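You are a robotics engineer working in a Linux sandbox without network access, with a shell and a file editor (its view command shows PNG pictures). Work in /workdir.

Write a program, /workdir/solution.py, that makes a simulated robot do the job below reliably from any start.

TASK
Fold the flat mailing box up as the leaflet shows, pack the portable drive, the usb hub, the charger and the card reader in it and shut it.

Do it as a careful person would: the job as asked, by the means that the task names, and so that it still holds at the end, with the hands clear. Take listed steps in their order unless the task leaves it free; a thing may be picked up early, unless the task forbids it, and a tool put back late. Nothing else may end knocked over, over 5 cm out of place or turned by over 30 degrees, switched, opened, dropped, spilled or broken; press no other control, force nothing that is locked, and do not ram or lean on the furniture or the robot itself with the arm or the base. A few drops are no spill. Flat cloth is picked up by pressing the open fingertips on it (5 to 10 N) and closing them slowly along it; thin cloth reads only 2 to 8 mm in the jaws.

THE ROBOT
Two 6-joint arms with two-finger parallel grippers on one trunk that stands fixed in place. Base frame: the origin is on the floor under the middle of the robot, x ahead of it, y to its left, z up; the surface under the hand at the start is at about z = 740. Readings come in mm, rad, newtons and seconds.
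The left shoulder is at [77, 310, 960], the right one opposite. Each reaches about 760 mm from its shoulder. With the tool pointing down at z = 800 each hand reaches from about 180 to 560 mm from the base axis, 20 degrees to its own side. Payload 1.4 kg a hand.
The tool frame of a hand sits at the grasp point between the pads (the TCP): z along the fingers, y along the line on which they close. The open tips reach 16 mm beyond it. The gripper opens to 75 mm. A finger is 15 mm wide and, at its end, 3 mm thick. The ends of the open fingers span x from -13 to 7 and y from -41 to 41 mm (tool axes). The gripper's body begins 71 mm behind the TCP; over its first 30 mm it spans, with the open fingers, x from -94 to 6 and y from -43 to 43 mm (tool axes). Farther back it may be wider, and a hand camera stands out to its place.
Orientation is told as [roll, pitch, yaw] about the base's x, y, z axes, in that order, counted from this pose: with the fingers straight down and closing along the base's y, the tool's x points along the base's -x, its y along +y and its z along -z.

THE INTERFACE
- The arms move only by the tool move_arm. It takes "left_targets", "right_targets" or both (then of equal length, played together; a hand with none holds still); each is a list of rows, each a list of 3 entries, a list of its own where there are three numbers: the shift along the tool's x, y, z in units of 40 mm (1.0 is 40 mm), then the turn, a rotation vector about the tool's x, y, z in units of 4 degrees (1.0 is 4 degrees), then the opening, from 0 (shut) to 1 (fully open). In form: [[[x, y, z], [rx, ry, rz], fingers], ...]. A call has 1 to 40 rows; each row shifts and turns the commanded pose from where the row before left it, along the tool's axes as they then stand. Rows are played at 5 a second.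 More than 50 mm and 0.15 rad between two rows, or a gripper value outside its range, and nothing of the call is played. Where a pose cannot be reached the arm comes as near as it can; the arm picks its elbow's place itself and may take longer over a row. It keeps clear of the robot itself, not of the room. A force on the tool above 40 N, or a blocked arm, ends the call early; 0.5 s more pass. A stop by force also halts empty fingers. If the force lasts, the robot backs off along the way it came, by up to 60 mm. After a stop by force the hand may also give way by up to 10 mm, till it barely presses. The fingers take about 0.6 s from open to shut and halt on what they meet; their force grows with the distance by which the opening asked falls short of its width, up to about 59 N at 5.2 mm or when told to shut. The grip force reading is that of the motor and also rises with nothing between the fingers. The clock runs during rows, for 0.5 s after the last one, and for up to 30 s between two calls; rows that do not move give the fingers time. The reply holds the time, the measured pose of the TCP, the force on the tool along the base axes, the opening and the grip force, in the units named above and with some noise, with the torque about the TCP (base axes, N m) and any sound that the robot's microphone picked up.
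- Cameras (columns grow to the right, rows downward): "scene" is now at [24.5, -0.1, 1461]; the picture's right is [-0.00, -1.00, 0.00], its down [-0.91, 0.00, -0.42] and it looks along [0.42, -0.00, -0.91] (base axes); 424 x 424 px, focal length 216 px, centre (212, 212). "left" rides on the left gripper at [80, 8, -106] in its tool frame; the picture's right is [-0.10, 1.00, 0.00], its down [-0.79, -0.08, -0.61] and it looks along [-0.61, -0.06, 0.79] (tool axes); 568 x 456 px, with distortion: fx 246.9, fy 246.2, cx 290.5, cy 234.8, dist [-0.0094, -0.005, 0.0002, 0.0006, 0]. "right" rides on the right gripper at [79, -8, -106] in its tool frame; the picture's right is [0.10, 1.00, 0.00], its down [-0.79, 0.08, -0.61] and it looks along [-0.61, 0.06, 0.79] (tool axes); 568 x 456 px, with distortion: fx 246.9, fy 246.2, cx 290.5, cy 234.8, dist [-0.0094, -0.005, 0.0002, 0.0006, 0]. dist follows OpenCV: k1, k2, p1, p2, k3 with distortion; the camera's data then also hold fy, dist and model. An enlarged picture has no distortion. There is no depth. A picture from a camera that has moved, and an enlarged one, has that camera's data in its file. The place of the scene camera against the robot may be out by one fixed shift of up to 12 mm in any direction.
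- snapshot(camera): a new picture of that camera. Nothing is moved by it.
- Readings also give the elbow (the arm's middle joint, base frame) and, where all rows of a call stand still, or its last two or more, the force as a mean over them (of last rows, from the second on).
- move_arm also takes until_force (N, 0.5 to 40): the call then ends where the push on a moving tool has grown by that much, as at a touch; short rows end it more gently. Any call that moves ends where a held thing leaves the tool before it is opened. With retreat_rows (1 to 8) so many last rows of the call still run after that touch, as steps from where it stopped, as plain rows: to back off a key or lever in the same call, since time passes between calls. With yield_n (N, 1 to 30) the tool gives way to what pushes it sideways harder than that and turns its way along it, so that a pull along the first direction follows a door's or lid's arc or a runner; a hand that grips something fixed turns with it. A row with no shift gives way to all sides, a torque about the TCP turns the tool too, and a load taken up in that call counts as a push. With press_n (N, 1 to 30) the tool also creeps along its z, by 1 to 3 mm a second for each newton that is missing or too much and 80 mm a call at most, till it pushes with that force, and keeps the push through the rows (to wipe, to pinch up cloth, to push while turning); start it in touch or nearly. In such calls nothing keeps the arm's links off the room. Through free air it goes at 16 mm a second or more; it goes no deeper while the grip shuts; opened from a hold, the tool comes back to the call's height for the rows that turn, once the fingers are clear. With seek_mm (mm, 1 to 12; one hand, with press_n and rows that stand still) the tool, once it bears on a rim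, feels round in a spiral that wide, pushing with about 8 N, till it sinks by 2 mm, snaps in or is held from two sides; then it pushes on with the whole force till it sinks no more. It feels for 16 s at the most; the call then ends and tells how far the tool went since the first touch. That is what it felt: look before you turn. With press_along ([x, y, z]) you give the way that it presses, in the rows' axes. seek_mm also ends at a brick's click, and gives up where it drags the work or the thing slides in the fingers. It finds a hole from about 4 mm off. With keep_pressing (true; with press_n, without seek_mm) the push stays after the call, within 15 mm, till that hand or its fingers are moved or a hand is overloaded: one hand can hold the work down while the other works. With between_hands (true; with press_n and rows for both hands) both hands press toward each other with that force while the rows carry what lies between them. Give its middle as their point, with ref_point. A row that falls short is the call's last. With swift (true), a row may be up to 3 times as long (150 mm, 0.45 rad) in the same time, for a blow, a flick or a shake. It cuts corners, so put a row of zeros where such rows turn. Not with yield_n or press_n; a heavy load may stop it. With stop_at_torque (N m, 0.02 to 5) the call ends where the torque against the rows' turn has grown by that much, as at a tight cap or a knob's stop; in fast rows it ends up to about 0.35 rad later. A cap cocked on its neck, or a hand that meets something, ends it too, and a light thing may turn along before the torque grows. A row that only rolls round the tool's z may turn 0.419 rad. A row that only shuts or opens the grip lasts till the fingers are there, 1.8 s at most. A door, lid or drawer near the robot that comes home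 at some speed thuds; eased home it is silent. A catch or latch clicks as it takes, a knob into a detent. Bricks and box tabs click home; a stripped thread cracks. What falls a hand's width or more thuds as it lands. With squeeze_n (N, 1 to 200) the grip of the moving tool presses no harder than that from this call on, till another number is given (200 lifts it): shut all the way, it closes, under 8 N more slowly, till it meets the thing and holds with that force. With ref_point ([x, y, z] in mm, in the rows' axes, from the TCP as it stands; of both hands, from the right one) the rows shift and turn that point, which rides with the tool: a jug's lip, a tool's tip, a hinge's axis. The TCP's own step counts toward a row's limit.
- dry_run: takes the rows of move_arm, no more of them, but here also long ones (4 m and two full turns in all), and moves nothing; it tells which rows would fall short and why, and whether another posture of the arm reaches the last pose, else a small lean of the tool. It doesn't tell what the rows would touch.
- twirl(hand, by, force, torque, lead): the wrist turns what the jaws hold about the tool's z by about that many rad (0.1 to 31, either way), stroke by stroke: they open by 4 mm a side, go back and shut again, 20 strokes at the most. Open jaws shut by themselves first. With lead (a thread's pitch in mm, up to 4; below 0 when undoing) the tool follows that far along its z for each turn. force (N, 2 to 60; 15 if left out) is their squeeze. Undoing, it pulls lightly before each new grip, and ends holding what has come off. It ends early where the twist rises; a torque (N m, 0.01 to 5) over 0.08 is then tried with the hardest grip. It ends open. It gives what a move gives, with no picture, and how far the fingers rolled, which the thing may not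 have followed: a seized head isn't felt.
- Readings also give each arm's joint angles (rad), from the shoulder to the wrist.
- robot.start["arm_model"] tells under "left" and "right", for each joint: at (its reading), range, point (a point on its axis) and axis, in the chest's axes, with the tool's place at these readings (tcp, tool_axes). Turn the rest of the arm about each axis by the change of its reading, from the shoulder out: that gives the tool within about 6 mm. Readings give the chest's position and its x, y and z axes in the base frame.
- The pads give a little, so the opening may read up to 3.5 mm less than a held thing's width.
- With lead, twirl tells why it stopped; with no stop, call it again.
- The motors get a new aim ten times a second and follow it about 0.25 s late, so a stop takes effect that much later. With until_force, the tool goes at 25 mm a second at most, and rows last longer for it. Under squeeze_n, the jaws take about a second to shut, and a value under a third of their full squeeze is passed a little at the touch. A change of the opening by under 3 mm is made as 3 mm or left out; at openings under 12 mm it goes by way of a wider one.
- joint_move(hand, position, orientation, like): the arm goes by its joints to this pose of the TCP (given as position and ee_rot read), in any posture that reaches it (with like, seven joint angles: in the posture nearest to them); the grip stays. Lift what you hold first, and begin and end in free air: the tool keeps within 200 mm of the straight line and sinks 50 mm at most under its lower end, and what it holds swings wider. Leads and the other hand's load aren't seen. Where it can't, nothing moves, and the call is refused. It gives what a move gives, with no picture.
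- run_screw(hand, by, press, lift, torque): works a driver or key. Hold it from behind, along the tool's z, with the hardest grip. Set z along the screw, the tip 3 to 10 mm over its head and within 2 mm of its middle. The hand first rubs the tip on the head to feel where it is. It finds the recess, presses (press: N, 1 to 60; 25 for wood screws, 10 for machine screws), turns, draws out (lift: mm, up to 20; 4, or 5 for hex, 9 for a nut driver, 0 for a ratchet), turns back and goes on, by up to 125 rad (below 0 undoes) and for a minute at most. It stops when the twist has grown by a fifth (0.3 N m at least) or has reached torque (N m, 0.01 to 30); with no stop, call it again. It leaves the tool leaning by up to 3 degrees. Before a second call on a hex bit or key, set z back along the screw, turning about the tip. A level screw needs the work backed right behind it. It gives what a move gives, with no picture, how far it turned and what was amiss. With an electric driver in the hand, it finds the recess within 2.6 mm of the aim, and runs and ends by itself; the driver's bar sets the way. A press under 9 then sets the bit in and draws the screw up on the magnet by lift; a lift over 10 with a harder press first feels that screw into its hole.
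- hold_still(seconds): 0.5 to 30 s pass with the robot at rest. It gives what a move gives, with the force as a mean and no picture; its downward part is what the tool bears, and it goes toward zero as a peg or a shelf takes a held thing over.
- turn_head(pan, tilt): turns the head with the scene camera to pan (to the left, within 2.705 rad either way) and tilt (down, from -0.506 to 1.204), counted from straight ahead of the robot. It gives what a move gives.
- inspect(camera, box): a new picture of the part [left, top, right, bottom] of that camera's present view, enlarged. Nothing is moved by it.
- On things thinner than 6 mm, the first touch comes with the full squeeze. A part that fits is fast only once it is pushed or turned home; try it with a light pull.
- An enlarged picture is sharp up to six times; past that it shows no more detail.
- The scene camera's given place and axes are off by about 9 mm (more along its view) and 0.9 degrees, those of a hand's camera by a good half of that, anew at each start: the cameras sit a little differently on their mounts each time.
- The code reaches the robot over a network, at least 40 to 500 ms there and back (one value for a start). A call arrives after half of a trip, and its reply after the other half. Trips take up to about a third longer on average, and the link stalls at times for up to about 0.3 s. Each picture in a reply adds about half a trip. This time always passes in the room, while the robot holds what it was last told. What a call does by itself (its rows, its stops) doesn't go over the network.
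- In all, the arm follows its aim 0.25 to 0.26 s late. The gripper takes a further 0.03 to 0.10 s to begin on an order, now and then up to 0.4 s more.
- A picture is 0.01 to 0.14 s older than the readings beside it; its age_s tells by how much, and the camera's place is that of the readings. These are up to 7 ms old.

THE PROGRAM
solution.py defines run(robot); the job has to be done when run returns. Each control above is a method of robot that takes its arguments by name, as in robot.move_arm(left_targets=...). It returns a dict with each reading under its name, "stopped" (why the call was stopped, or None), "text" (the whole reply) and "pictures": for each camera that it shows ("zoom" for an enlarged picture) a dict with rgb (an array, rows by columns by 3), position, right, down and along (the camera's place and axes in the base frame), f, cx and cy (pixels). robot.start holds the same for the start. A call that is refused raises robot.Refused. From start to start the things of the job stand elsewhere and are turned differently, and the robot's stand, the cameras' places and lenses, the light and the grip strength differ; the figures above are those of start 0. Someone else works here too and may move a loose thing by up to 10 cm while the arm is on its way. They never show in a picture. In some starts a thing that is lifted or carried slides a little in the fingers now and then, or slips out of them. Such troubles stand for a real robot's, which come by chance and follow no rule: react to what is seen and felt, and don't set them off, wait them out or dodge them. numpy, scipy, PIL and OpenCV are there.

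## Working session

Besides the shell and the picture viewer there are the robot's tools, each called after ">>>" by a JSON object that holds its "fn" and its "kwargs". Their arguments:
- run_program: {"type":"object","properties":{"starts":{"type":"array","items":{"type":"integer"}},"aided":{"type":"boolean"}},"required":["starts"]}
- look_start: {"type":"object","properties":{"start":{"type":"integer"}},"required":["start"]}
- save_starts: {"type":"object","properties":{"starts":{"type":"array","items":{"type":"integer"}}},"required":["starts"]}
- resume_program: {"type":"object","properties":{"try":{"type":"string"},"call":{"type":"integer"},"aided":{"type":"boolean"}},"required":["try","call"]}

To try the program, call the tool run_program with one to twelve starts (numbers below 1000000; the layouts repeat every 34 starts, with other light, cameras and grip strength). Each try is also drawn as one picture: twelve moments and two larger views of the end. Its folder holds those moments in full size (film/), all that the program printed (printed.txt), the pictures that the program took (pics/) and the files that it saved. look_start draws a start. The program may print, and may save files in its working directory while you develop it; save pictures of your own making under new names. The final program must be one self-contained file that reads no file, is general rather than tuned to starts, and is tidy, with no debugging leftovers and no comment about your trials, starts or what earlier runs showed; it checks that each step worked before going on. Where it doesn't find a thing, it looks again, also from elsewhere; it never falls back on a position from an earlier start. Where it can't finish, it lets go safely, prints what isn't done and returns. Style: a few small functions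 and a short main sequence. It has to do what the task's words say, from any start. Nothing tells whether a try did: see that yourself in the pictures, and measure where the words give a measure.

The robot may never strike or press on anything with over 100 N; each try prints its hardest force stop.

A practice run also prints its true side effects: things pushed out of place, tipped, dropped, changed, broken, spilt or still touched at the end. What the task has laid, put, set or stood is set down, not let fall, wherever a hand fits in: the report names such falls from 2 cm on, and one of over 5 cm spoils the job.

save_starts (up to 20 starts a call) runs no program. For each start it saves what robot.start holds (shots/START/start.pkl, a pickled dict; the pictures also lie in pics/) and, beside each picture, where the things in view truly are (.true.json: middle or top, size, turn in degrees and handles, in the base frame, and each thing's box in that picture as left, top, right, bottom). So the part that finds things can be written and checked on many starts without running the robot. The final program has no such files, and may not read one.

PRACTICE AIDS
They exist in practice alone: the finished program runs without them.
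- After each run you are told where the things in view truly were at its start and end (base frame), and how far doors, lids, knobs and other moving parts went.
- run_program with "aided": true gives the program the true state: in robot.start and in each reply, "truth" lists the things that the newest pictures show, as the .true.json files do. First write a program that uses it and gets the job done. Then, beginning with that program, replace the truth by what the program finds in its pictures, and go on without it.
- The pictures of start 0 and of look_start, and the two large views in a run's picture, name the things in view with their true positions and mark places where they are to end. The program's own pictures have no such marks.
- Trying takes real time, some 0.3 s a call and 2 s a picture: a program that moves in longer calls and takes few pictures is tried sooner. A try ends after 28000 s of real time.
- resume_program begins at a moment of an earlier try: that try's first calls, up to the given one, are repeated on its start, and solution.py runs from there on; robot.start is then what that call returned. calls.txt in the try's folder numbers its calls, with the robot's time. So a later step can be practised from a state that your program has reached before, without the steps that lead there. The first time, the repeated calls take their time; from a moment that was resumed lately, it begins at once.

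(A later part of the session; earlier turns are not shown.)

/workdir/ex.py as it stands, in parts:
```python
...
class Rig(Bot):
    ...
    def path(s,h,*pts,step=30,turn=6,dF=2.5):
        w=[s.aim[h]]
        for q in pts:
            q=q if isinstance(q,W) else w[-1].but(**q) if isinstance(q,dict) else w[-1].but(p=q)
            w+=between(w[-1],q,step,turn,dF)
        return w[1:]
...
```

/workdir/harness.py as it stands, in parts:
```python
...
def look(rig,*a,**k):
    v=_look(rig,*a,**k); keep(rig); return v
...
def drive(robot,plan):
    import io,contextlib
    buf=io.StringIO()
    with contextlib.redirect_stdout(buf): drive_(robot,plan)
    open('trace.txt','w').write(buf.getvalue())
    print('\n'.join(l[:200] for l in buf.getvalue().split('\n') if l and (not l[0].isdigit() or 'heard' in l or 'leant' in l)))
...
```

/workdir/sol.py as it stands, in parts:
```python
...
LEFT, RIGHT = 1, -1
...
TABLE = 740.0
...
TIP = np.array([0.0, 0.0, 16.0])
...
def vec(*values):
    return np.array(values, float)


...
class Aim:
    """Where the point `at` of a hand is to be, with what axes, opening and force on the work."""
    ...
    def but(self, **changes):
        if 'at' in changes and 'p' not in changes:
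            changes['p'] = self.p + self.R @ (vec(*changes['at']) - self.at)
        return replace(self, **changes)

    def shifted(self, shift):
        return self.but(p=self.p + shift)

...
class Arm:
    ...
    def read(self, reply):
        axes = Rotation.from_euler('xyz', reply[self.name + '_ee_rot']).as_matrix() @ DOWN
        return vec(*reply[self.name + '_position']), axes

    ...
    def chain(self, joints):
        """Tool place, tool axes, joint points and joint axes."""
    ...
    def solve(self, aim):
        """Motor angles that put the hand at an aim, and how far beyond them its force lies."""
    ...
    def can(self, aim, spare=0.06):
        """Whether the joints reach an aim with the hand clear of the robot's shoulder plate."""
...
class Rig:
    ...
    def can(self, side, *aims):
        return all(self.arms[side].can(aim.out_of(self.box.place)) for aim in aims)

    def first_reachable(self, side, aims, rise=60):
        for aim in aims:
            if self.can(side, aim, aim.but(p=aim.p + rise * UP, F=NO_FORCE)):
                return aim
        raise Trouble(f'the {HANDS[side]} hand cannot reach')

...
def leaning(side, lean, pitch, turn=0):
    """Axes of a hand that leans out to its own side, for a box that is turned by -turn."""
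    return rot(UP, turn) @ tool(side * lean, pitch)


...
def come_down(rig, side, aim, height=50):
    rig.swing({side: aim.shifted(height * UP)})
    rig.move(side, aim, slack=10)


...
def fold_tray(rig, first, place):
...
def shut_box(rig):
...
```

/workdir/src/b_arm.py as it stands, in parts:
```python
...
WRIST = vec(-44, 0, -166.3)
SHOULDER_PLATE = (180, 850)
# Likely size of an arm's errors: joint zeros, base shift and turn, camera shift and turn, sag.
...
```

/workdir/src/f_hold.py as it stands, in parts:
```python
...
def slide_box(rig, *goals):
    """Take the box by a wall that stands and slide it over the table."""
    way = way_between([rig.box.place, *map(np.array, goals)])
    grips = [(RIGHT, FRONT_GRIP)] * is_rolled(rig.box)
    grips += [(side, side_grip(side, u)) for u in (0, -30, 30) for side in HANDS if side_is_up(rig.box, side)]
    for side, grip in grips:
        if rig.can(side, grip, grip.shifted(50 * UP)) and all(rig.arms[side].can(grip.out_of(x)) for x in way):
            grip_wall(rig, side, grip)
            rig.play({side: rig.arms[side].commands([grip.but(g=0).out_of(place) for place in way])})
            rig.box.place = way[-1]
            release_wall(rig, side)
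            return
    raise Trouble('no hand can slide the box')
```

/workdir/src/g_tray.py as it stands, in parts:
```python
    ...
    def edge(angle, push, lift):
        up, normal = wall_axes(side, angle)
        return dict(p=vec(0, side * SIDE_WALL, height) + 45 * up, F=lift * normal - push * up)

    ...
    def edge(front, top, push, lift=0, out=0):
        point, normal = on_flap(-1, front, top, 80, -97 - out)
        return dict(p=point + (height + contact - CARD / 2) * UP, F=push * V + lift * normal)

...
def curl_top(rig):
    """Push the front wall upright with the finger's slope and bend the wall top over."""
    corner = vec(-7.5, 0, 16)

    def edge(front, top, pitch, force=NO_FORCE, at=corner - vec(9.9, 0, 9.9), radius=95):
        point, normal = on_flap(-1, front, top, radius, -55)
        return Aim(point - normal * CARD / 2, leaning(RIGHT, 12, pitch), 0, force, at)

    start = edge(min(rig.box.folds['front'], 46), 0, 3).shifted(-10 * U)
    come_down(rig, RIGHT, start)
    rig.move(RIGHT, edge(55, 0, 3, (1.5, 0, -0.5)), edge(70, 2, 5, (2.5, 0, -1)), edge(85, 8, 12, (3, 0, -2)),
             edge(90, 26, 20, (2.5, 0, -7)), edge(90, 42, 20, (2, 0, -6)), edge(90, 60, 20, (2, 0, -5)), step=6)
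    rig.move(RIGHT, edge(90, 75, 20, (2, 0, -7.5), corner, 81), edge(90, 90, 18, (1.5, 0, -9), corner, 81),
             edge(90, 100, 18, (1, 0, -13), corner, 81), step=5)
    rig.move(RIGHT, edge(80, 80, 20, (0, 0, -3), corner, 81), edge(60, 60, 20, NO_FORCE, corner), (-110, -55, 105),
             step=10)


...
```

```bash
cd /workdir && cat harness.py solution.py dry.py build.sh; cat lay.py; nproc; free -g
```

```text
"""development only: wraps sol.py with printing and saved states"""
import sys,pickle,copy,time,glob,traceback,inspect
sys.path.insert(0,'/workdir')
import numpy as np, sol, coll
from sol import *
np.set_printoptions(precision=1,suppress=True,linewidth=200)
N={'front wall':'front','wall top':'top','inner wall':'inner','back wall':'back','lid':'lid','lid flap':'tuck'}
for s,n in HANDS.items(): N.update({f'{n} side':('side',s),f'{n} front ear':('front ear',s),f'{n} back ear':('back ear',s),f'{n} lid wing':('wing',s)})
SHORT={v:''.join(w[0] for w in k.split()).upper() for k,v in N.items()}
STATES={}; LOOKS=[]; VERBOSE=[1]; OUT=[]; LAST={}
def truth_of(r):
    T={t['name'].replace('flat mailing box ',''):t for t in r.get('truth',[])}
    folds={N[n]:t['now'] for n,t in T.items() if n in N and 'now' in t}; t=T.get('flat mailing box')
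    return folds,(None if t is None else vec(t['centre'][0],t['centre'][1],(t['yaw']+270)%360-180)),T
def changes(r):
    folds,place,T=truth_of(r); out=[f'{SHORT[k]}={v:.0f}' for k,v in folds.items() if abs(LAST.get(k,0)-v)>1.5]
    LAST.update({k:v for k,v in folds.items() if abs(LAST.get(k,0)-v)>1.5})
    if place is not None and (norm(place-LAST.get('place',0))>1.5 or T['flat mailing box']['tilt']):
        LAST['place']=place; out.append(f"@{place[0]:.0f},{place[1]:.0f},{place[2]:.0f}"+(f" tilt{T['flat mailing box']['tilt']}" if T['flat mailing box']['tilt'] else ''))
    for n in ('portable drive','usb hub','charger','card reader'):
        if n in T:
            p=vec(*T[n]['centre'],T[n]['yaw'])
            if norm(p-LAST.get(n,0))>2.5: LAST[n]=p; out.append(f"{n.split()[-1][:3]}:{p[0]:.0f},{p[1]:.0f},{p[2]-740:.0f},y{p[3]:.0f}"+(f",t{T[n]['tilt']}" if T[n]['tilt'] else ''))
    return ' '.join(out)
def caller():
    fr=[f for f in inspect.stack(0) if f.filename.endswith(('sol.py','solution.py')) and f.function not in('play','move','move_both','swing','swing_joints','<lambda>','<dictcomp>','<listcomp>')]
    return f'{fr[0].function}:{fr[0].lineno}' if fr else '?'
class Spy:
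    def __init__(s,robot): s.robot=robot; s.n=0; s.last=robot.start; s.Refused=robot.Refused; s.start=robot.start
    def __getattr__(s,name):
        def call(**k):
            r=getattr(s.robot,name)(**k); s.n+=1; s.last=s.last|r; return r
        return call
_play=Rig.play
def play(rig,poses,**k):
    try: _play(rig,poses,**k)
    except Trouble as e: print('   TROUBLE in play:',e); raise
    finally:
        r=rig.reply; who=caller(); gap=coll.gap(rig.joints(LEFT),rig.joints(RIGHT))
        extra=[l for l in r['text'].split('\n') if not l.startswith(('left_','right_','t:','chest','head','stops so far')) and 'joints allow' not in l]
        free=who.startswith(('park','calibrate')) or inspect.stack(0)[1].function=='swing_joints'
        ch=changes(r)
        if VERBOSE[0] and not free or extra or ch and VERBOSE[0]:
            s=f'{rig.robot.n} {who}'
            for h in ([] if free else poses):
                F=frame(rig.box.place)[1].T@r[HANDS[h]+'_wrist_force']
                s+=f" {HANDS[h][0]}{np.round(rig.tip(h)).astype(int)} lag{np.round(rig.aim(h).p-rig.tip(h)).astype(int)} F{np.round(F).astype(int)}"+(f' o{rig.opening(h):.1f}' if rig.opening(h)>0.5 else '')
            print(' '.join(s.split()).replace('[ ','['),ch,f'GAP{gap:.0f}' if gap<35 else '',*extra)
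Rig.play=play
def keep(rig):
    STATES[round(rig.robot.last['t'],1)]=copy.deepcopy({k:v for k,v in rig.__dict__.items() if k not in('robot','reply','scene')}|{'cam':rig.scene.camera,'pic':{k:v for k,v in rig.scene.picture.items()}})
_fit=Box.fit
def fit(box,view,unknown=(),moved=False):
    prior=copy.deepcopy(box); t=time.time(); q=_fit(box,view,unknown,moved); r=RIG[0].robot.last
    folds,place,T=truth_of(r); LOOKS.append(dict(pic=view.picture,camera=view.camera,prior=prior,unknown=unknown,moved=moved,folds=folds,place=place,T=T))
    print(f"{RIG[0].robot.n} t{r['t']:.0f} LOOK q{q:.2f} {box.place} true-{'' if place is None else place-box.place}",' '.join(f"{SHORT[k]}={box.folds[k]:.0f}({folds.get(k,np.nan):.0f})" for k in unknown),f'{time.time()-t:.1f}s')
    return q
Box.fit=fit
_look=Rig.look
def look(rig,*a,**k):
    v=_look(rig,*a,**k); keep(rig); return v
Rig.look=look
RIG=[None]
def begin(robot):
    rig=RIG[0]=Rig.__new__(Rig); spy=Spy(robot); t=round(robot.start['t'],1)
    if t<1: rig.__init__(spy); return rig
    for f in sorted(glob.glob('/workdir/runs/*/rigs.pkl'))[::-1]:
        S=pickle.load(open(f,'rb'))
        for k,st in S.items():
            if abs(k-t)<0.45 and all(norm(st['arms'][h].told[0]-vec(*robot.start[HANDS[h]+'_position']))<25 for h in HANDS):
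                print('state from',f,k); rig.__dict__.update(st); rig.robot=spy; rig.reply=robot.start; rig.scene=View(st['pic']); rig.scene.camera=st['cam']; return rig
    raise RuntimeError('no state')
def drive(robot,plan):
    import io,contextlib
    buf=io.StringIO()
    with contextlib.redirect_stdout(buf): drive_(robot,plan)
    open('trace.txt','w').write(buf.getvalue())
    print('\n'.join(l[:200] for l in buf.getvalue().split('\n') if l and (not l[0].isdigit() or 'heard' in l or 'leant' in l)))
def drive_(robot,plan):
    rig=begin(robot); t0=time.time()
    try: plan(rig)
    except Exception as e: print('ENDED',repr(e),[(f.name,f.lineno) for f in traceback.extract_tb(e.__traceback__)][1:])
    finally:
        print(f"end t={rig.robot.last['t']:.0f} calls={rig.robot.n} real={time.time()-t0:.0f} cpu={time.process_time():.0f}")
        pickle.dump(STATES,open('rigs.pkl','wb')); pickle.dump(LOOKS,open('looks.pkl','wb'))
import sys; sys.path.insert(0,'/workdir')
from harness import *
def plan(rig):
    calibrate(rig); rig.look()
    v=rig.scene_view(table_corners()); pickle.dump((v.picture,v.camera,rig.box,rig.arms,truth_of(rig.robot.last)),open('survey.pkl','wb'))
    for a in rig.arms.values(): print(a.errors)
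    fold_tray(rig,RIGHT,vec(348,-30,0))
def run(robot): drive(robot,plan)
"""offline: run the steps with ideal arms and no vision; prints reach trouble and small gaps"""
from harness import *
import harness,fake2
def quiet(rig,*u): rig.park()
Rig.look=quiet
class F(fake2.Fake):
    def move_arm(s,**k):
        r=super().move_arm(**k)
        for h in('left','right'):
            if r[h+'_opening']<0.1 and any(f.function in('grip_wall','click_inner_wall') for f in inspect.stack(0)): r[h+'_opening']=3
        r['text']='heard: click, click' if k.get('squeeze_n')==12 else 't:'; return r
Rig.tip=lambda rig,side: rig.aim(side).p
def make(place,cal=0):
    rig=begin(F(0)); rig.box=Box(place); return rig
if __name__=='__main__':
    VERBOSE[0]=int(sys.argv[1]); rig=make(vec(*eval(sys.argv[2])))
    fold_tray(rig,RIGHT,vec(*eval(sys.argv[3]))); shut_box(rig); print(rig.robot.n,rig.robot.last['t'])
#!/bin/bash
cd /workdir; cat src/[a-z]_*.py > sol.py; python3 -m pyflakes sol.py 2>/dev/null; wc -l sol.py
from cal import *
import json,sys
ims=[]
for s in range(int(sys.argv[1]),int(sys.argv[2])):
    st=pickle.load(open(f'shots/{s}/start.pkl','rb')); pic=st['pictures']['scene']
    x,y=np.meshgrid(np.arange(880,60,-2.5),np.arange(480,-520,-2.5),indexing='ij')
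    q=proj(pic,*campose(pic),np.stack([x,y,0*x+TABLE],-1)).astype(np.float32)
    im=cv2.remap(pic['rgb'],q[...,0],q[...,1],cv2.INTER_CUBIC)
    px=lambda p:(int((480-p[1])/2.5),int((880-p[0])/2.5))
    T={t['name']:t for t in json.load(open(f'shots/{s}/pics/000_scene.true.json'))['things']}
    t=T.get('flat mailing box')
    if t:
        poly=np.r_[HALF,A(*HALF)[::-1]*[1,-1]]@Rz(t['yaw']+90)[:2,:2].T+t['centre'][:2]
        cv2.polylines(im,[np.int32([px(p) for p in poly])],True,(255,255,0),1)
    for n in ('portable drive','usb hub','charger','card reader'):
        if n in T:
            t=T[n]; c=A([1,1],[1,-1],[-1,-1],[-1,1])*t['size'][:2]/2@Rz(t['yaw'])[:2,:2].T+t['centre'][:2]
            cv2.polylines(im,[np.int32([px(p) for p in c])],True,(255,255,255),1)
    cv2.drawMarker(im,px((350,0)),(0,255,0),0,10)
    for sg in (1,-1): cv2.circle(im,px((60,sg*300)),int(520/2.5),(0,255,255),1)
    cv2.putText(im,str(s),(5,20),0,0.7,(255,255,0),2); ims.append(im)
while len(ims)%4: ims.append(0*ims[0])
cv2.imwrite('tmp/a.png',np.vstack([np.hstack(ims[i:i+4]) for i in range(0,len(ims),4)])[...,::-1])
2
               total        used        free      shared  buff/cache   available
Mem:               3           0           3           0           0           3
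Swap:              0           0           0
```

```bash
cd /workdir && cat runs/066_start0/calls.txt | sed -n '135,150p;222,300p' | cut -c1-150; tail -40 runs/066_start0/trace.txt | cut -c1-220
```

```text
135 188.5 s hold_still
136 188.7 s snapshot
137 191.0 s move_arm
138 192.2 s hold_still
139 192.4 s snapshot
140 197.9 s move_arm
141 198.1 s inspect
142 198.6 s inspect
143 199.1 s inspect
144 202.6 s move_arm
145 203.9 s move_arm
146 206.2 s move_arm
147 209.0 s move_arm
148 210.1 s move_arm
149 211.4 s move_arm
150 213.6 s move_arm
222 413.2 s move_arm
223 414.4 s move_arm
224 416.1 s move_arm
225 420.9 s move_arm
226 424.8 s move_arm
227 427.1 s move_arm
228 431.0 s move_arm
229 431.2 s inspect
230 435.1 s move_arm
231 436.4 s move_arm
232 438.5 s move_arm
233 441.8 s move_arm
234 442.9 s move_arm
235 444.2 s move_arm
236 446.5 s move_arm
237 449.2 s move_arm
238 450.9 s move_arm
239 453.3 s move_arm
240 454.6 s move_arm
241 456.9 s move_arm
242 460.2 s move_arm
243 460.5 s inspect
244 464.3 s move_arm
245 465.6 s move_arm
246 467.9 s move_arm
247 471.2 s move_arm
248 472.3 s move_arm
249 473.7 s move_arm
250 475.9 s move_arm
251 478.6 s move_arm
252 480.3 s move_arm
253 482.1 s move_arm
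254 483.8 s move_arm
255 485.5 s move_arm
256 487.2 s move_arm
257 489.6 s move_arm
258 490.8 s move_arm
259 493.1 s move_arm
260 496.5 s move_arm
261 496.7 s inspect
262 501.1 s move_arm
263 502.5 s move_arm
264 504.6 s move_arm
265 508.6 s move_arm
266 509.5 s move_arm
267 512.2 s move_arm
268 513.2 s joint_move
269 515.5 s move_arm
270 516.4 s joint_move
271 520.4 s move_arm
272 520.6 s inspect
273 524.8 s move_arm
274 526.1 s move_arm
275 528.3 s move_arm
276 532.2 s move_arm
277 533.6 s move_arm
278 536.3 s move_arm
279 537.2 s joint_move
280 539.5 s move_arm
281 540.4 s joint_move
282 544.4 s move_arm
283 544.6 s inspect
284 548.4 s move_arm
285 549.7 s move_arm
286 551.9 s move_arm
287 555.8 s move_arm
288 556.9 s move_arm
289 559.7 s move_arm
290 560.6 s joint_move
291 563.0 s move_arm
292 563.9 s joint_move
293 567.8 s move_arm
294 568.2 s inspect
248 come_down:869 r[-155 -107 10] lag[3 1 0] F[0 0 0]  
249 touch_table:875 r[-156 -108 2] lag[4 7 -2] F[1 -3 9]  
250 raise_front:1053 r[-153 -88 2] lag[1 -9 -1] F[-2 -10 1] l[0 33 1] lag[0 0 2] F[-1 9 27]  
251 raise_front:1054 r[-152 -86 21] lag[2 -11 -6] F[-2 -10 -3] FW=13 WT=2 @349,-36,-4 
252 raise_front:1056 r[-145 -85 41] lag[1 -12 -5] F[-2 -9 -4] LS=82 FW=27 IW=3 WT=4 
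253 raise_front:1056 r[-132 -85 57] lag[-1 -12 -4] F[-2 -9 -2] FW=42 
254 raise_front:1056 r[-113 -86 71] lag[-3 -11 -3] F[-5 -11 -1] LFE=83 FW=59 
255 raise_front:1056 r[-90 -87 79] lag[-6 -10 -1] F[-3 -9 -2] RFE=86 LFE=87 FW=77 
256 raise_front:1056 r[-70 -88 80] lag[-6 -9 1] F[-4 -11 -2] RFE=91 LFE=91 FW=91 
257 raise_front:1060 r[-125 -116 65] lag[4 1 -1] F[0 1 1] l[1 34 0] lag[-1 -1 3] F[-2 4 27] LFE=81 RFE=80 FW=44 WT=1 
258 lift_off:864 r[-123 -114 84] lag[2 -1 -4] F[1 -1 -1]  
259 lift_off:864 l[3 33 82] lag[-3 0 -2] F[1 -1 0]  
261 t496 LOOK q0.81 [351.1 -28.9  -4.5] true-[-2.1 -7.1 -0.5] FW=44(nan) 1.0s
263 hold_down:859 l[43 12 11] lag[-1 0 0] F[0 1 0]  
264 hold_down:860 l[42 16 0] lag[0 -4 3] F[-2 3 28]  
   TROUBLE in play: a pose was out of reach
266 come_down:869 r[-171 -54 90] lag[0 0 0] F[0 -1 1]   right hand out of reach, approached as far as the arm can: row 1 (row 1: the arm would meet the robot's body; short by 9.0 mm and 0.0 rad)
rolling the inner wall over: a pose was out of reach
267 let_go:598 l[45 33 108] lag[-3 -21 -105] F[1 0 0]  
269 let_go:598 r[-172 -65 204] lag[1 11 -113] F[0 0 -2]  
272 t520 LOOK q0.81 [350.8 -28.9  -4.5] true-[-1.8 -7.1 -0.5] FW=44(nan) WT=0(nan) IW=0(1) 0.9s
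274 hold_down:859 l[41 12 10] lag[1 0 1] F[0 0 0]  
275 hold_down:860 l[41 16 -1] lag[1 -4 3] F[-4 5 28]  
   TROUBLE in play: a pose was out of reach
277 come_down:869 r[-170 -56 63] lag[0 0 0] F[-1 0 0]   right hand out of reach, approached as far as the arm can: row 2 (row 2: the arm would meet the robot's body; short by 8.0 mm and 0.0 rad)
rolling the inner wall over: a pose was out of reach
278 let_go:598 l[44 32 109] lag[-2 -20 -106] F[-1 0 0]  
280 let_go:598 r[-171 -69 178] lag[1 12 -115] F[-1 1 -2]  
283 t544 LOOK q0.81 [350.8 -29.2  -4.5] true-[-1.8 -6.8 -0.5] FW=44(nan) WT=0(nan) IW=0(1) 0.4s
285 hold_down:859 l[41 14 11] lag[1 -2 0] F[-1 0 0]  
286 hold_down:860 l[40 17 0] lag[2 -5 3] F[-3 4 28]  
287 come_down:868 IW=1 
   TROUBLE in play: a pose was out of reach
288 come_down:869 r[-170 -54 74] lag[0 0 0] F[1 0 0]   right hand out of reach, approached as far as the arm can: row 2 (row 2: the arm would meet the robot's body; short by 18.0 mm and 0.0 rad)
rolling the inner wall over: a pose was out of reach
289 let_go:598 l[43 34 110] lag[-1 -22 -107] F[1 -1 0]  
291 let_go:598 r[-171 -67 187] lag[1 13 -113] F[0 0 -1]  
294 t568 LOOK q0.81 [350.8 -29.2  -4.5] true-[-1.8 -6.8 -0.5] FW=44(nan) WT=-0(nan) IW=0(1) 0.8s
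ENDED GiveUp('rolling the inner wall over') [('plan', 7), ('fold_tray', 1353), ('ensure', 1330)]
end t=568 calls=294 real=925 cpu=23
```

```bash
cd /workdir && ls runs/066_start0/pics | wc -l; ls runs/066_start0/pics | sed -n '1,6p;100,125p' | tr '\n' ' '; du -sh runs; df -h /workdir | tail -1; grep -n "def curl" -A32 steps.py | cut -c1-200
```

```text
126
000_left.json 000_left.png 000_right.json 000_right.png 000_scene.json 000_scene.png 161_right.png 164_right.json 164_right.png 166_zoom.json 166_zoom.png 167_zoom.json 167_zoom.png 169_zoom.json 169_zoom.png 188_zoom.json 188_zoom.png 207_zoom.json 207_zoom.png 238_zoom.json 238_zoom.png 268_zoom.json 268_zoom.png 284_zoom.json 284_zoom.png 303_zoom.json 303_zoom.png 315_zoom.json 315_zoom.png 327_zoom.json 327_zoom.png 338_zoom.json 874M	runs
/dev/vda        252G  2.3G   79G   3% /
96:def curl(b,h,v=-55,d=14):
97-    sg=SIGN[h]; C=A(-7.5,0,16); S=C+d*A(-.707,0,-.707)
98-    def edge(t,psi,pitch,F,at=S,r=95):
99-        p,T=flap(-1,t,psi,r); return W(p-1.3*T+A(0,v,0),Rx(-12*sg)@ori(0,pitch),0,F,at)
100-    w=edge(46,0,3,Z3); b.move(h,A(*b.aim[h].p[:2],115)); b.move(h,w.but(p=w.p+A(-12,0,30)),w.but(p=w.p+A(-10,0,0))); b.say(h,'behind')
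101-    b.move(h,edge(55,0,3,(1.5,0,-0.5)),edge(70,2,5,(2.5,0,-1)),edge(85,8,12,(3,0,-2)),edge(90,26,20,(2.5,0,-7)),edge(90,42,20,(2,0,-6)),edge(90,60,20,(2,0,-5)),step=6); b.say(h,'edge')
102-    b.move(h,edge(90,75,20,(2,0,-7.5),C,81),edge(90,90,18,(1.5,0,-9),C,81),edge(90,100,18,(1,0,-13),C,81),step=5); b.say(h,'press')
103-    b.move(h,edge(80,80,20,(0,0,-3),C,81),edge(60,60,20,Z3,C,95),A(-110,v,105),step=10); b.say(h,'rel')
104-def tuck_in(b,h,v=-70,g=50):
105-    sg=SIGN[h]; R=ori(-90*sg); c=A(-69,v,46.3); at=A(0,-g/2-1.5,16)
106-    def face(t,psi,F,rho=41):
107-        p,T=flap(-1,t,psi,48+rho); return W(p-2.8*T+A(0,v,0),R,g/75,F,at)
108-    w=face(52,40,Z3); b.jmove(**{h:w.but(p=w.p+A(-16,0,25))}); b.move(h,w.but(p=w.p+A(-14,0,0))); b.say(h,'behind')
109-    b.move(h,face(64,42,(1,0,-0.3)),face(78,46,(2,0,-1.3)),face(87,52,(2.5,0,-3)),step=6); f=4; goal=0
110-    for k in range(16):
111-        d=b.tip(h)[0]-c; th=np.degrees(np.arctan2(d[0],d[2]))%360; b.say(h,f'th{th:.0f} r{np.hypot(d[0],d[2]):.0f} f{f:.1f}')
112-        if th>142: break
113-        if k: f=np.clip(f+(goal-th-3)*0.2,5,12)
114-        goal=th+12; co,si=cs(goal); c2,s2=cs(th+6+np.interp(th,[60,110,140],[8,0,0])); rho=np.interp(goal,[90,130,175],[39,36,34])
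115-        b.move(h,W(c+rho*A(si,0,co),R,g/75,f*A(c2,0,-s2),at),step=4)
116-def squeeze(b,h):
117-    p=b.tip(h)[0]; v=b.aim[h].p[1]
118-    b.move(h,dict(p=A(-46,v,7),F=(-2.5,0,-5)),step=3); b.say(h,'low')
119-    b.move(h,dict(p=A(-46,v,6),F=(-5,0,0)),step=3); b.say(h,'level')
120-    for g in (40,32):
121-        b.move(h,dict(g=g/75,at=(0,-g/2-1.5,16),p=b.aim[h].p,F=(-np.clip((g-20)*0.5,0,5),0,0)),step=3); b.say(h,f"{g} o{b.r[h+'_opening']} f{b.r[h+'_finger_force']}")
122-    for k in range(8):
123-        o=b.r[h+'_opening']; b.move(h,dict(g=0,at=(0,0,16),p=A(-73+min(o,24)/2,v,7),F=Z3),step=3); b.say(h,f"o{b.r[h+'_opening']} f{b.r[h+'_finger_force']}")
124-    b.move(h,dict(g=0.4),dict(g=0.4),dict(g=0.4)); b.say(h,'open'); b.move(h,b.aim[h].p+70*UP); b.say(h,'rel')
125-def lift_back(b,h,r=130,F=9):
126-    sg=SIGN[h]; d=A(0,-sg,0); F0=b.aim[OTHER[h]].F; at=(0,-2*sg,16)
127-    def arc(t,f,ft=0,out=0,z=0):
128-        p,T=flap(1,t,min(t,8),r,45); return W(p+A(0,sg*(134.5+out),z),Rx(-min(2+t/3,12)*sg)@ori(0,-9+t/10),0,f*d+ft*T,at)
```

```bash
cd /workdir && sed -n '1,140p' runs/066_start0/trace.txt | cut -c1-170
```

```text
2 park:587 @350,-32,0 dri:295,263,8,y-107 hub:529,177,9,y-27 cha:278,-281,10,y28 rea:498,-258,8,y-143 
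4 t4 LOOK q0.77 [370.2 -32.2   0.2] true-[-20.2   0.2  -0.2]  0.1s
5 t4 LOOK q0.76 [370.2 -32.2   0.2] true-[-20.2   0.2  -0.2]  0.1s
73 t100 LOOK q0.76 [370.2 -32.2   0.2] true-[-20.2   0.2  -0.2]  0.1s
141 t198 LOOK q0.75 [370.2 -32.2   0.2] true-[-20.2   0.2  -0.2]  0.2s
142 t198 LOOK q0.76 [353.3 -23.4   0.2] true-[-3.3 -8.6 -0.2]  0.2s
[  0.3   0.4   0.3  -7.8  -0.8   4.2 -25.7  12.6   7.9   0.   -1.3   0.1   3.1   0.5  -2.9  -0.1   0.    0.4  -0.    0.1  -0.1   0.5   1.4   1.3]
[-0.   0.3 -0.2 -0.2  0.8  0.6  3.9  7.7  1.5 -0.3 -0.6  0.1 -3.8 -4.2 -0.7  0.4 -0.8  0.3  0.   0.   0.1  0.6  1.1 -0.6]
145 hold_down:859 l[-1 60 10] lag[1 -2 1] F[-1 0 1]  
146 hold_down:860 l[-1 62 1] lag[1 -4 2] F[-3 5 26]  
148 come_down:869 r[-2 -154 9] lag[2 -1 1] F[0 0 1]  
149 touch_table:875 r[-2 -153 1] lag[2 6 -1] F[-1 -2 6]  
150 pry_side:940 r[-2 -141 1] lag[2 -6 -1] F[0 -12 6] l[-2 60 1] lag[2 -2 1] F[-3 10 28]  
151 pry_side:941 r[-2 -134 24] lag[2 2 10] F[0 -14 1] RS=30 
152 pry_side:943 r[-3 -156 15] lag[3 1 5] F[2 1 0] l[-1 62 1] lag[1 -4 2] F[-2 4 26] RS=11 
153 fold_side:958 r[-5 -142 4] lag[5 -3 -1] F[0 -4 2]  
154 fold_side:960 r[-5 -114 39] lag[5 -2 -5] F[0 -5 1] RS=71 
155 fold_side:962 r[-4 -72 18] lag[4 4 -4] F[-1 -7 26] RS=150 RFE=-38 RBE=-38 
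156 fold_side:964 r[0 -111 70] lag[0 1 0] F[-1 1 0] RS=82 RFE=-34 RBE=-34 
157 lift_off:864 l[1 59 80] lag[-1 -1 0] F[0 0 -1]  
159 t241 LOOK q0.77 [353.3 -23.9   0.3] true-[-3.3 -8.1 -0.3] RS=82(82) RFE=-34(-34) RBE=-34(-34) 0.6s
161 hold_down:859 r[-3 -59 11] lag[3 1 1] F[-1 1 0]  
162 hold_down:860 r[-5 -62 0] lag[5 4 2] F[-1 -2 27]  
164 come_down:869 l[-2 154 9] lag[2 1 1] F[0 0 1]  
165 touch_table:875 l[-2 153 -1] lag[2 -6 1] F[-2 3 5]  
166 pry_side:940 l[-2 141 -1] lag[2 5 0] F[1 14 5] r[-5 -59 1] lag[5 1 2] F[0 -8 26]  
167 pry_side:941 l[-2 133 24] lag[2 -1 9] F[1 12 2] LS=33 
168 pry_side:943 l[-1 154 17] lag[1 1 3] F[1 -1 0] r[-5 -63 0] lag[5 5 2] F[-1 -1 26] LS=12 
169 fold_side:958 l[2 143 2] lag[-2 2 -1] F[-1 4 2]  
170 fold_side:960 l[2 110 39] lag[-2 6 -5] F[-3 5 0] LS=77 
171 fold_side:962 l[2 65 14] lag[-2 3 0] F[-1 9 23] LS=161 LBE=-76 LFE=-76 
172 fold_side:964 l[-1 110 69] lag[1 0 1] F[-1 -1 0] LS=84 LFE=-38 LBE=-38 
173 lift_off:864 r[0 -58 81] lag[0 0 -1] F[0 -1 -1]  
175 t283 LOOK q0.79 [353.8 -23.9   0.3] true-[-3.8 -8.1 -0.3] LS=84(84) LFE=-38(-38) LBE=-38(nan) 0.2s
177 come_down:869 r[9 -104 23] lag[1 0 0] F[1 1 0] o38.1  
178 grip_wall:894 r[8 -104 22] lag[2 0 1] F[1 -1 1] o2.1 RS=84 @350,-34,0 
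179 grip_wall:897 r[8 -104 22] lag[2 1 2] F[0 0 5] o2.1  
181 come_down:869 l[101 117 24] lag[0 2 1] F[0 0 1] o48.0  
182 turn_ear:991 l[105 106 26] lag[-2 0 1] F[-3 1 -1] o5.1 LBE=-8 LS=82 
183 turn_ear:992 l[37 88 27] lag[2 -6 3] F[0 -1 1] o5.1 LBE=151 
184 turn_ear:994 l[76 70 76] lag[-1 2 1] F[-1 1 0] o30.0 LBE=78 
186 come_down:869 l[87 92 25] lag[1 3 0] F[-1 0 2] o42.0  
187 pinch_back_ear:1010 l[47 101 25] lag[-13 1 0] F[4 -1 0] o4.5 LBE=172 @348,-34,1 
188 pinch_back_ear:1012 l[77 88 26] lag[0 2 0] F[-3 2 1] o38.7 LBE=94 
189 pinch_back_ear:1013 l[79 88 70] lag[-2 1 2] F[0 -1 -1] o38.7  
191 come_down:869 l[-112 123 23] lag[0 0 2] F[0 0 0] o47.7  
192 turn_ear:991 l[-117 108 23] lag[2 -1 4] F[1 -1 2] o6.6 LFE=-11 
193 turn_ear:992 l[-77 58 30] lag[-1 1 4] F[-1 1 1] o6.6 LFE=77 
194 turn_ear:994 l[-104 74 80] lag[-1 3 -4] F[0 0 -1] o30.6 LFE=37 
196 come_down:869 l[-96 85 28] lag[0 -2 3] F[1 0 0] o36.6  
197 turn_ear:991 l[-87 76 30] lag[0 0 1] F[0 1 0] o6.6 LFE=56 
198 turn_ear:992 l[-35 92 24] lag[-1 -4 5] F[-1 -1 0] o6.6 LFE=155 LS=79 @350,-33,0 
199 turn_ear:994 l[-68 69 78] lag[-3 2 -1] F[1 -1 -2] o29.7 LFE=81 LS=77 
200 release_wall:901 r[11 -103 78] lag[-1 -1 0] F[1 0 0] o30.0 RS=82 
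202 t357 LOOK q0.77 [353.1 -24.4   0.3] true-[-3.1 -8.6 -0.3] LFE=80(81) LBE=92(nan) LS=78(77) 0.4s
204 come_down:869 l[10 104 22] lag[0 0 1] F[-1 1 1] o37.8  
205 grip_wall:894 l[10 103 21] lag[0 1 2] F[0 0 2] o2.1 LS=84 
206 grip_wall:897 l[9 103 21] lag[1 1 2] F[0 1 4] o2.1  
208 come_down:869 r[98 -121 24] lag[3 3 2] F[0 1 1] o48.0  
209 turn_ear:991 r[103 -109 26] lag[1 2 1] F[0 -1 1] o5.1 RBE=-8 
210 turn_ear:992 r[36 -87 28] lag[4 7 3] F[2 1 -1] o5.1 RBE=148 RS=80 
211 turn_ear:994 r[77 -73 76] lag[0 1 1] F[0 0 -1] o30.3 RBE=76 
213 come_down:869 r[84 -94 25] lag[3 -1 1] F[0 -1 0] o42.3  
214 pinch_back_ear:1010 r[45 -102 25] lag[-11 -1 0] F[3 1 0] o6.0 RBE=172 RS=84 RFE=-32 
215 pinch_back_ear:1012 r[75 -90 26] lag[2 1 1] F[-3 -1 0] o39.0 RBE=92 RS=81 
216 pinch_back_ear:1013 r[77 -90 70] lag[0 0 1] F[0 0 -1] o39.0  
218 come_down:869 r[-113 -125 22] lag[2 2 3] F[1 0 1] o48.0  
219 turn_ear:991 r[-119 -109 23] lag[3 3 4] F[1 0 0] o6.3 RFE=-10 
220 turn_ear:992 r[-76 -57 31] lag[-2 -3 2] F[-2 0 0] o6.3 RFE=77 
221 turn_ear:994 r[-105 -75 77] lag[0 -2 -1] F[0 -1 -2] o30.0 RFE=37 @348,-34,-1 
223 come_down:869 r[-99 -85 29] lag[4 2 1] F[1 0 1] o36.0  
224 turn_ear:991 r[-89 -76 32] lag[2 0 -1] F[0 -1 0] o6.6 RFE=56 
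225 turn_ear:992 r[-39 -93 27] lag[3 5 3] F[1 1 2] o6.6 RFE=151 RS=76 @350,-35,0 
226 turn_ear:994 r[-71 -71 78] lag[0 0 -1] F[1 1 0] o30.3 RFE=80 RS=78 
227 release_wall:901 l[13 102 78] lag[-3 2 0] F[-1 1 -1] o30.0  
229 t431 LOOK q0.68 [351.1 -27.2  -0.4] true-[-2.1 -7.8 -0.6] RFE=80(80) RBE=90(92) RS=80(78) 0.4s
231 hold_down:859 l[-2 34 9] lag[2 -1 3] F[0 -1 1]  
232 hold_down:860 l[0 36 0] lag[0 -3 2] F[-2 6 28]  
234 come_down:869 r[-155 -106 9] lag[4 0 1] F[0 1 0]  
235 touch_table:875 r[-156 -107 1] lag[5 6 -1] F[0 -3 9]  
236 raise_front:1053 r[-151 -89 3] lag[-1 -8 -2] F[-1 -8 0] l[-1 34 1] lag[1 -1 2] F[-2 9 27]  
237 raise_front:1054 r[-150 -88 19] lag[-1 -9 -4] F[-1 -9 -3] FW=11 WT=3 @349,-35,-2 
238 raise_front:1056 r[-108 -32 63] lag[-36 -65 -28] F[0 -1 0] WT=0 FW=0 
239 raise_front:1060 r[-150 -115 25] lag[2 0 -1] F[0 1 0] l[0 36 0] lag[0 -3 2] F[-2 4 27]  
240 lift_off:864 r[-150 -115 81] lag[2 0 -1] F[0 0 0]  
241 lift_off:864 l[3 33 79] lag[-3 0 1] F[1 -1 -1]  
243 t460 LOOK q0.70 [351.3 -27.2  -1.8] true-[-2.3 -7.8 -0.2] FW=0(nan) 0.4s
245 hold_down:859 l[0 32 10] lag[0 1 2] F[0 1 2]  
246 hold_down:860 l[0 35 0] lag[0 -2 3] F[-4 4 29]  
248 come_down:869 r[-155 -107 10] lag[3 1 0] F[0 0 0]  
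249 touch_table:875 r[-156 -108 2] lag[4 7 -2] F[1 -3 9]  
250 raise_front:1053 r[-153 -88 2] lag[1 -9 -1] F[-2 -10 1] l[0 33 1] lag[0 0 2] F[-1 9 27]  
251 raise_front:1054 r[-152 -86 21] lag[2 -11 -6] F[-2 -10 -3] FW=13 WT=2 @349,-36,-4 
252 raise_front:1056 r[-145 -85 41] lag[1 -12 -5] F[-2 -9 -4] LS=82 FW=27 IW=3 WT=4 
253 raise_front:1056 r[-132 -85 57] lag[-1 -12 -4] F[-2 -9 -2] FW=42 
254 raise_front:1056 r[-113 -86 71] lag[-3 -11 -3] F[-5 -11 -1] LFE=83 FW=59 
255 raise_front:1056 r[-90 -87 79] lag[-6 -10 -1] F[-3 -9 -2] RFE=86 LFE=87 FW=77 
256 raise_front:1056 r[-70 -88 80] lag[-6 -9 1] F[-4 -11 -2] RFE=91 LFE=91 FW=91 
257 raise_front:1060 r[-125 -116 65] lag[4 1 -1] F[0 1 1] l[1 34 0] lag[-1 -1 3] F[-2 4 27] LFE=81 RFE=80 FW=44 WT=1 
258 lift_off:864 r[-123 -114 84] lag[2 -1 -4] F[1 -1 -1]  
259 lift_off:864 l[3 33 82] lag[-3 0 -2] F[1 -1 0]  
261 t496 LOOK q0.81 [351.1 -28.9  -4.5] true-[-2.1 -7.1 -0.5] FW=44(nan) 1.0s
263 hold_down:859 l[43 12 11] lag[-1 0 0] F[0 1 0]  
264 hold_down:860 l[42 16 0] lag[0 -4 3] F[-2 3 28]  
   TROUBLE in play: a pose was out of reach
266 come_down:869 r[-171 -54 90] lag[0 0 0] F[0 -1 1]   right hand out of reach, approached as far as the arm can: row 1 (row 1: the arm would meet the robot's body; shor
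rolling the inner wall over: a pose was out of reach
267 let_go:598 l[45 33 108] lag[-3 -21 -105] F[1 0 0]  
269 let_go:598 r[-172 -65 204] lag[1 11 -113] F[0 0 -2]  
272 t520 LOOK q0.81 [350.8 -28.9  -4.5] true-[-1.8 -7.1 -0.5] FW=44(nan) WT=0(nan) IW=0(1) 0.9s
274 hold_down:859 l[41 12 10] lag[1 0 1] F[0 0 0]  
275 hold_down:860 l[41 16 -1] lag[1 -4 3] F[-4 5 28]  
   TROUBLE in play: a pose was out of reach
277 come_down:869 r[-170 -56 63] lag[0 0 0] F[-1 0 0]   right hand out of reach, approached as far as the arm can: row 2 (row 2: the arm would meet the robot's body; shor
rolling the inner wall over: a pose was out of reach
278 let_go:598 l[44 32 109] lag[-2 -20 -106] F[-1 0 0]  
280 let_go:598 r[-171 -69 178] lag[1 12 -115] F[-1 1 -2]  
283 t544 LOOK q0.81 [350.8 -29.2  -4.5] true-[-1.8 -6.8 -0.5] FW=44(nan) WT=0(nan) IW=0(1) 0.4s
285 hold_down:859 l[41 14 11] lag[1 -2 0] F[-1 0 0]  
286 hold_down:860 l[40 17 0] lag[2 -5 3] F[-3 4 28]  
287 come_down:868 IW=1 
   TROUBLE in play: a pose was out of reach
288 come_down:869 r[-170 -54 74] lag[0 0 0] F[1 0 0]   right hand out of reach, approached as far as the arm can: row 2 (row 2: the arm would meet the robot's body; short
rolling the inner wall over: a pose was out of reach
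289 let_go:598 l[43 34 110] lag[-1 -22 -107] F[1 -1 0]  
291 let_go:598 r[-171 -67 187] lag[1 13 -113] F[0 0 -1]  
294 t568 LOOK q0.81 [350.8 -29.2  -4.5] true-[-1.8 -6.8 -0.5] FW=44(nan) WT=-0(nan) IW=0(1) 0.8s
ENDED GiveUp('rolling the inner wall over') [('plan', 7), ('fold_tray', 1353), ('ensure', 1330)]
end t=568 calls=294 real=925 cpu=23
```

```bash
cd /workdir && python3 - <<'E'
import re
s=open('src/g_tray.py').read()
s=s.replace("""    start = edge(min(rig.box.folds['front'], 46), 0, 3).shifted(-10 * U)
    come_down(rig, RIGHT, start)
""","""    start = edge(min(rig.box.folds['front'], 46), 0, 3)
    come_down(rig, RIGHT, rig.first_reachable(RIGHT, [start.shifted(-gap * U) for gap in range(10, 1, -2)]))
""")
open('src/g_tray.py','w').write(s)
E
./build.sh
cat > solution.py <<'E'
import sys; sys.path.insert(0,'/workdir')
from harness import *
def probe(rig):
    arm=rig.arms[RIGHT]
    for y in (-150,-85,0):
      for z in (20,60,90,120):
        for x in range(200,150,-4):
            a=Aim((x,y,TABLE+z),leaning(RIGHT,12,3)); j=arm.solve(a)[0]
            rows=[r for r,_ in arm.rows([(*arm.chain(arm.solve(a.but(p=(260,y,TABLE+z)))[0])[:2],0),(*arm.chain(j)[:2],0)])]
            r=rig.robot.dry_run(right_targets=rows)
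            if 'body' in r['text']: break
        print('probe',y,z,x,arm.chain(j)[0]+arm.chain(j)[1]@TIP,arm.can(a),arm.can(a.shifted(4*U)),arm.can(a.shifted(8*U)),arm.can(a.shifted(12*U)))
def plan(rig):
    rig.look('front')
    probe(rig)
    fold_tray(rig,RIGHT,vec(356,-30,3))
    shut_box(rig)
def run(robot): drive(robot,plan)
E
python3 dry.py 0 356,-32,0 356,-30,3 | tail
```

```text
1367 sol.py
128 click_inner_wall:1125 r[-72 -70 7] lag[0 0 0] F[0 1 0] o3.0   heard: click, click
249 582.1999999999996
```

>>> {"fn": "resume_program", "kwargs": {"try": "066_start0", "call": 261, "aided": true}}

```text
start 0: the program ran to its end; ended at 520 s after 107 calls; force stops 0; side effects: none; picture: runs/067_start0/film.png
truly, at the start (base frame, mm): flat mailing box middle [350.0, -32.0, 741.0], turned -90.0 degrees; portable drive middle [295.0, 263.0, 748.0], turned -107.0 degrees; flat mailing box inside top [352.0, -32.0, 743.0], turned -90.0 degrees; usb hub middle [529.0, 177.0, 749.0], turned -27.0 degrees; charger middle [278.0, -281.0, 750.0], turned 28.0 degrees; card reader middle [498.0, -258.0, 748.0], turned -143.0 degrees; key brush middle [245.0, 445.0, 781.0], turned -90.0 degrees; lens pen middle [245.0, 505.0, 773.0], turned -90.0 degrees; flat mailing box right side middle [350.0, -156.0, 741.0], turned to 0.0 degrees (shut 90.0, open 0.0); flat mailing box right front ear middle [253.0, -156.0, 741.0], turned to -0.0 degrees (shut 90.0, open 0.0); air bulb middle [245.0, 385.0, 784.0], turned -90.0 degrees; flat mailing box front wall middle [256.0, -32.0, 741.0], turned to -0.0 degrees (shut 90.0, open 0.0); flat mailing box wall top middle [230.0, -32.0, 741.0], turned to -0.0 degrees (shut 90.0, open 0.0); flat mailing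 box inner wall middle [205.0, -32.0, 741.0], turned to 0.0 degrees (shut 90.0, open 0.0); flat mailing box right back ear middle [444.0, -156.0, 741.0], turned to 0.0 degrees (shut 90.0, open 0.0); flat mailing box back wall middle [445.0, -32.0, 741.0], turned to -0.0 degrees (shut 90.0, open 0.0)
truly, at the end (base frame, mm): flat mailing box middle [349.0, -36.0, 741.0], turned -95.0 degrees; portable drive middle [295.0, 263.0, 748.0], turned -107.0 degrees; flat mailing box inside top [350.0, -36.0, 743.0], turned -95.0 degrees; usb hub middle [529.0, 177.0, 749.0], turned -27.0 degrees; charger middle [278.0, -281.0, 750.0], turned 28.0 degrees; card reader middle [498.0, -258.0, 748.0], turned -143.0 degrees; key brush middle [245.0, 445.0, 781.0], turned -90.0 degrees; air bulb middle [245.0, 385.0, 784.0], turned -90.0 degrees; lens pen middle [245.0, 505.0, 773.0], turned -90.0 degrees; purple cloth middle [446.0, 296.0, 760.0], its own corners [[392.0, 222.0, 742.0], [460.0, 269.0, 741.0], [571.0, 291.0, 741.0], [341.0, 377.0, 741.0]], 31% lying open; kit tray middle [426.0, 540.0, 753.0], turned -90.0 degrees; flat mailing box right side middle [339.0, -142.0, 764.0], turned to 77.1 degrees (shut 90.0, open 0.0); flat mailing box right front ear middle [269.0, -108.0, 770.0], turned to 79.7 degrees (shut 90.0, open 0.0); flat mailing box right back ear middle [409.0, -123.0, 769.0], turned to 91.5 degrees (shut 90.0, open 0.0); flat mailing box inner wall middle [225.0, -25.0, 793.0], turned to 1.3 degrees (shut 90.0, open 0.0); flat mailing box left side middle [358.0, 69.0, 764.0], turned to 81.6 degrees (shut 90.0, open 0.0)
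truly, parts that move: flat mailing box right side turns from 90 (shut) to 0 (open) degrees: 0 at the start, 0 to 150.4 on the way, 77.1 at the end; flat mailing box right front ear turns from 90 (shut) to 0 (open) degrees: -0 at the start, -38.5 to 151.2 on the way, 79.7 at the end; flat mailing box front wall turns from 90 (shut) to 0 (open) degrees: -0 at the start, -0 to 90.7 on the way, 43.8 at the end; flat mailing box wall top turns from 90 (shut) to 0 (open) degrees: -0 at the start, -0 to 4.8 on the way, 1.1 at the end; flat mailing box inner wall turns from 90 (shut) to 0 (open) degrees: 0 at the start, 0 to 3.2 on the way, 1.3 at the end; flat mailing box right back ear turns from 90 (shut) to 0 (open) degrees: 0 at the start, -38.5 to 172 on the way, 91.5 at the end; flat mailing box back wall turns from 90 (shut) to 0 (open) degrees: -0 at the start, -0.1 to 0.2 on the way, 0.1 at the end; flat mailing box left front ear turns from 90 (shut) to 0 (open) degrees: -0 at the start, -75.8 to 154.9 on the way, 80.6 at the end
state from /workdir/runs/066_start0/rigs.pkl 496.5
probe -150 20 172 [ 165.5 -160.3  759. ] False False False False
probe -150 60 172 [ 166.6 -160.   798.9] False False False False
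probe -150 90 172 [ 167.3 -160.   828.9] False False False False
probe -150 120 168 [ 163.9 -160.   859. ] True True True True
probe -85 20 172 [166.9 -95.2 759.4] False False False False
probe -85 60 172 [167.7 -95.  799.3] False False False False
probe -85 90 172 [168.3 -94.9 829.3] False False False False
probe -85 120 168 [164.9 -94.8 859.4] True True True True
probe 0 20 168 [164.2  -9.6 760.3] False False False False
probe 0 60 168 [164.8  -9.5 800.2] False False False False
probe 0 90 168 [165.3  -9.5 830.3] False False False False
probe 0 120 152 [149.8  -9.4 860.4] True True True True
ENDED TypeError("can't multiply sequence by non-int of type 'numpy.bool'") [('plan', 16), ('fold_tray', 1345), ('keep_at', 1336), ('ensure', 1324), ('<lambda>', 1336), ('slide_box', 913)]
end t=497 calls=107 real=44 cpu=3
```

```bash
cd /workdir && sed -i 's/SHOULDER_PLATE = (180, 850)/SHOULDER_PLATE = (170, 870)/' src/b_arm.py && sed -i 's/grips = \[(RIGHT, FRONT_GRIP)\] \* is_rolled(rig.box)/grips = [(RIGHT, FRONT_GRIP)] if is_rolled(rig.box) else []/' src/f_hold.py && ./build.sh && cat > solution.py <<'E'
import sys; sys.path.insert(0,'/workdir')
from harness import *
def plan(rig):
    rig.look('front')
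    fold_tray(rig,RIGHT,vec(353,-30,2))
    shut_box(rig)
def run(robot): drive(robot,plan)
E
python3 dry.py 0 353,-32,0 353,-30,2 | tail -3
```

```text
1367 sol.py
folding the ears in: the left hand cannot reach
folding the ears in: the left hand cannot reach
folding the ears in: the left hand cannot reachTraceback (most recent call last):
  File "/workdir/dry.py", line 17, in <module>
    fold_tray(rig,RIGHT,vec(*eval(sys.argv[3]))); shut_box(rig); print(rig.robot.n,rig.robot.last['t'])
    ~~~~~~~~~^^^^^^^^^^^^^^^^^^^^^^^^^^^^^^^^^^^
  File "/workdir/sol.py", line 1348, in fold_tray
    ensure(rig, 'folding the ears in', lambda: all(ear_is_in(box, *ear) for ear in ears),
    ~~~~~~^^^^^^^^^^^^^^^^^^^^^^^^^^^^^^^^^^^^^^^^^^^^^^^^^^^^^^^^^^^^^^^^^^^^^^^^^^^^^^^
           lambda: fold_ears(rig, side), [*ears, ('side', side)])
           ^^^^^^^^^^^^^^^^^^^^^^^^^^^^^^^^^^^^^^^^^^^^^^^^^^^^^^
  File "/workdir/sol.py", line 1330, in ensure
    raise GiveUp(what)
sol.GiveUp: folding the ears in
```

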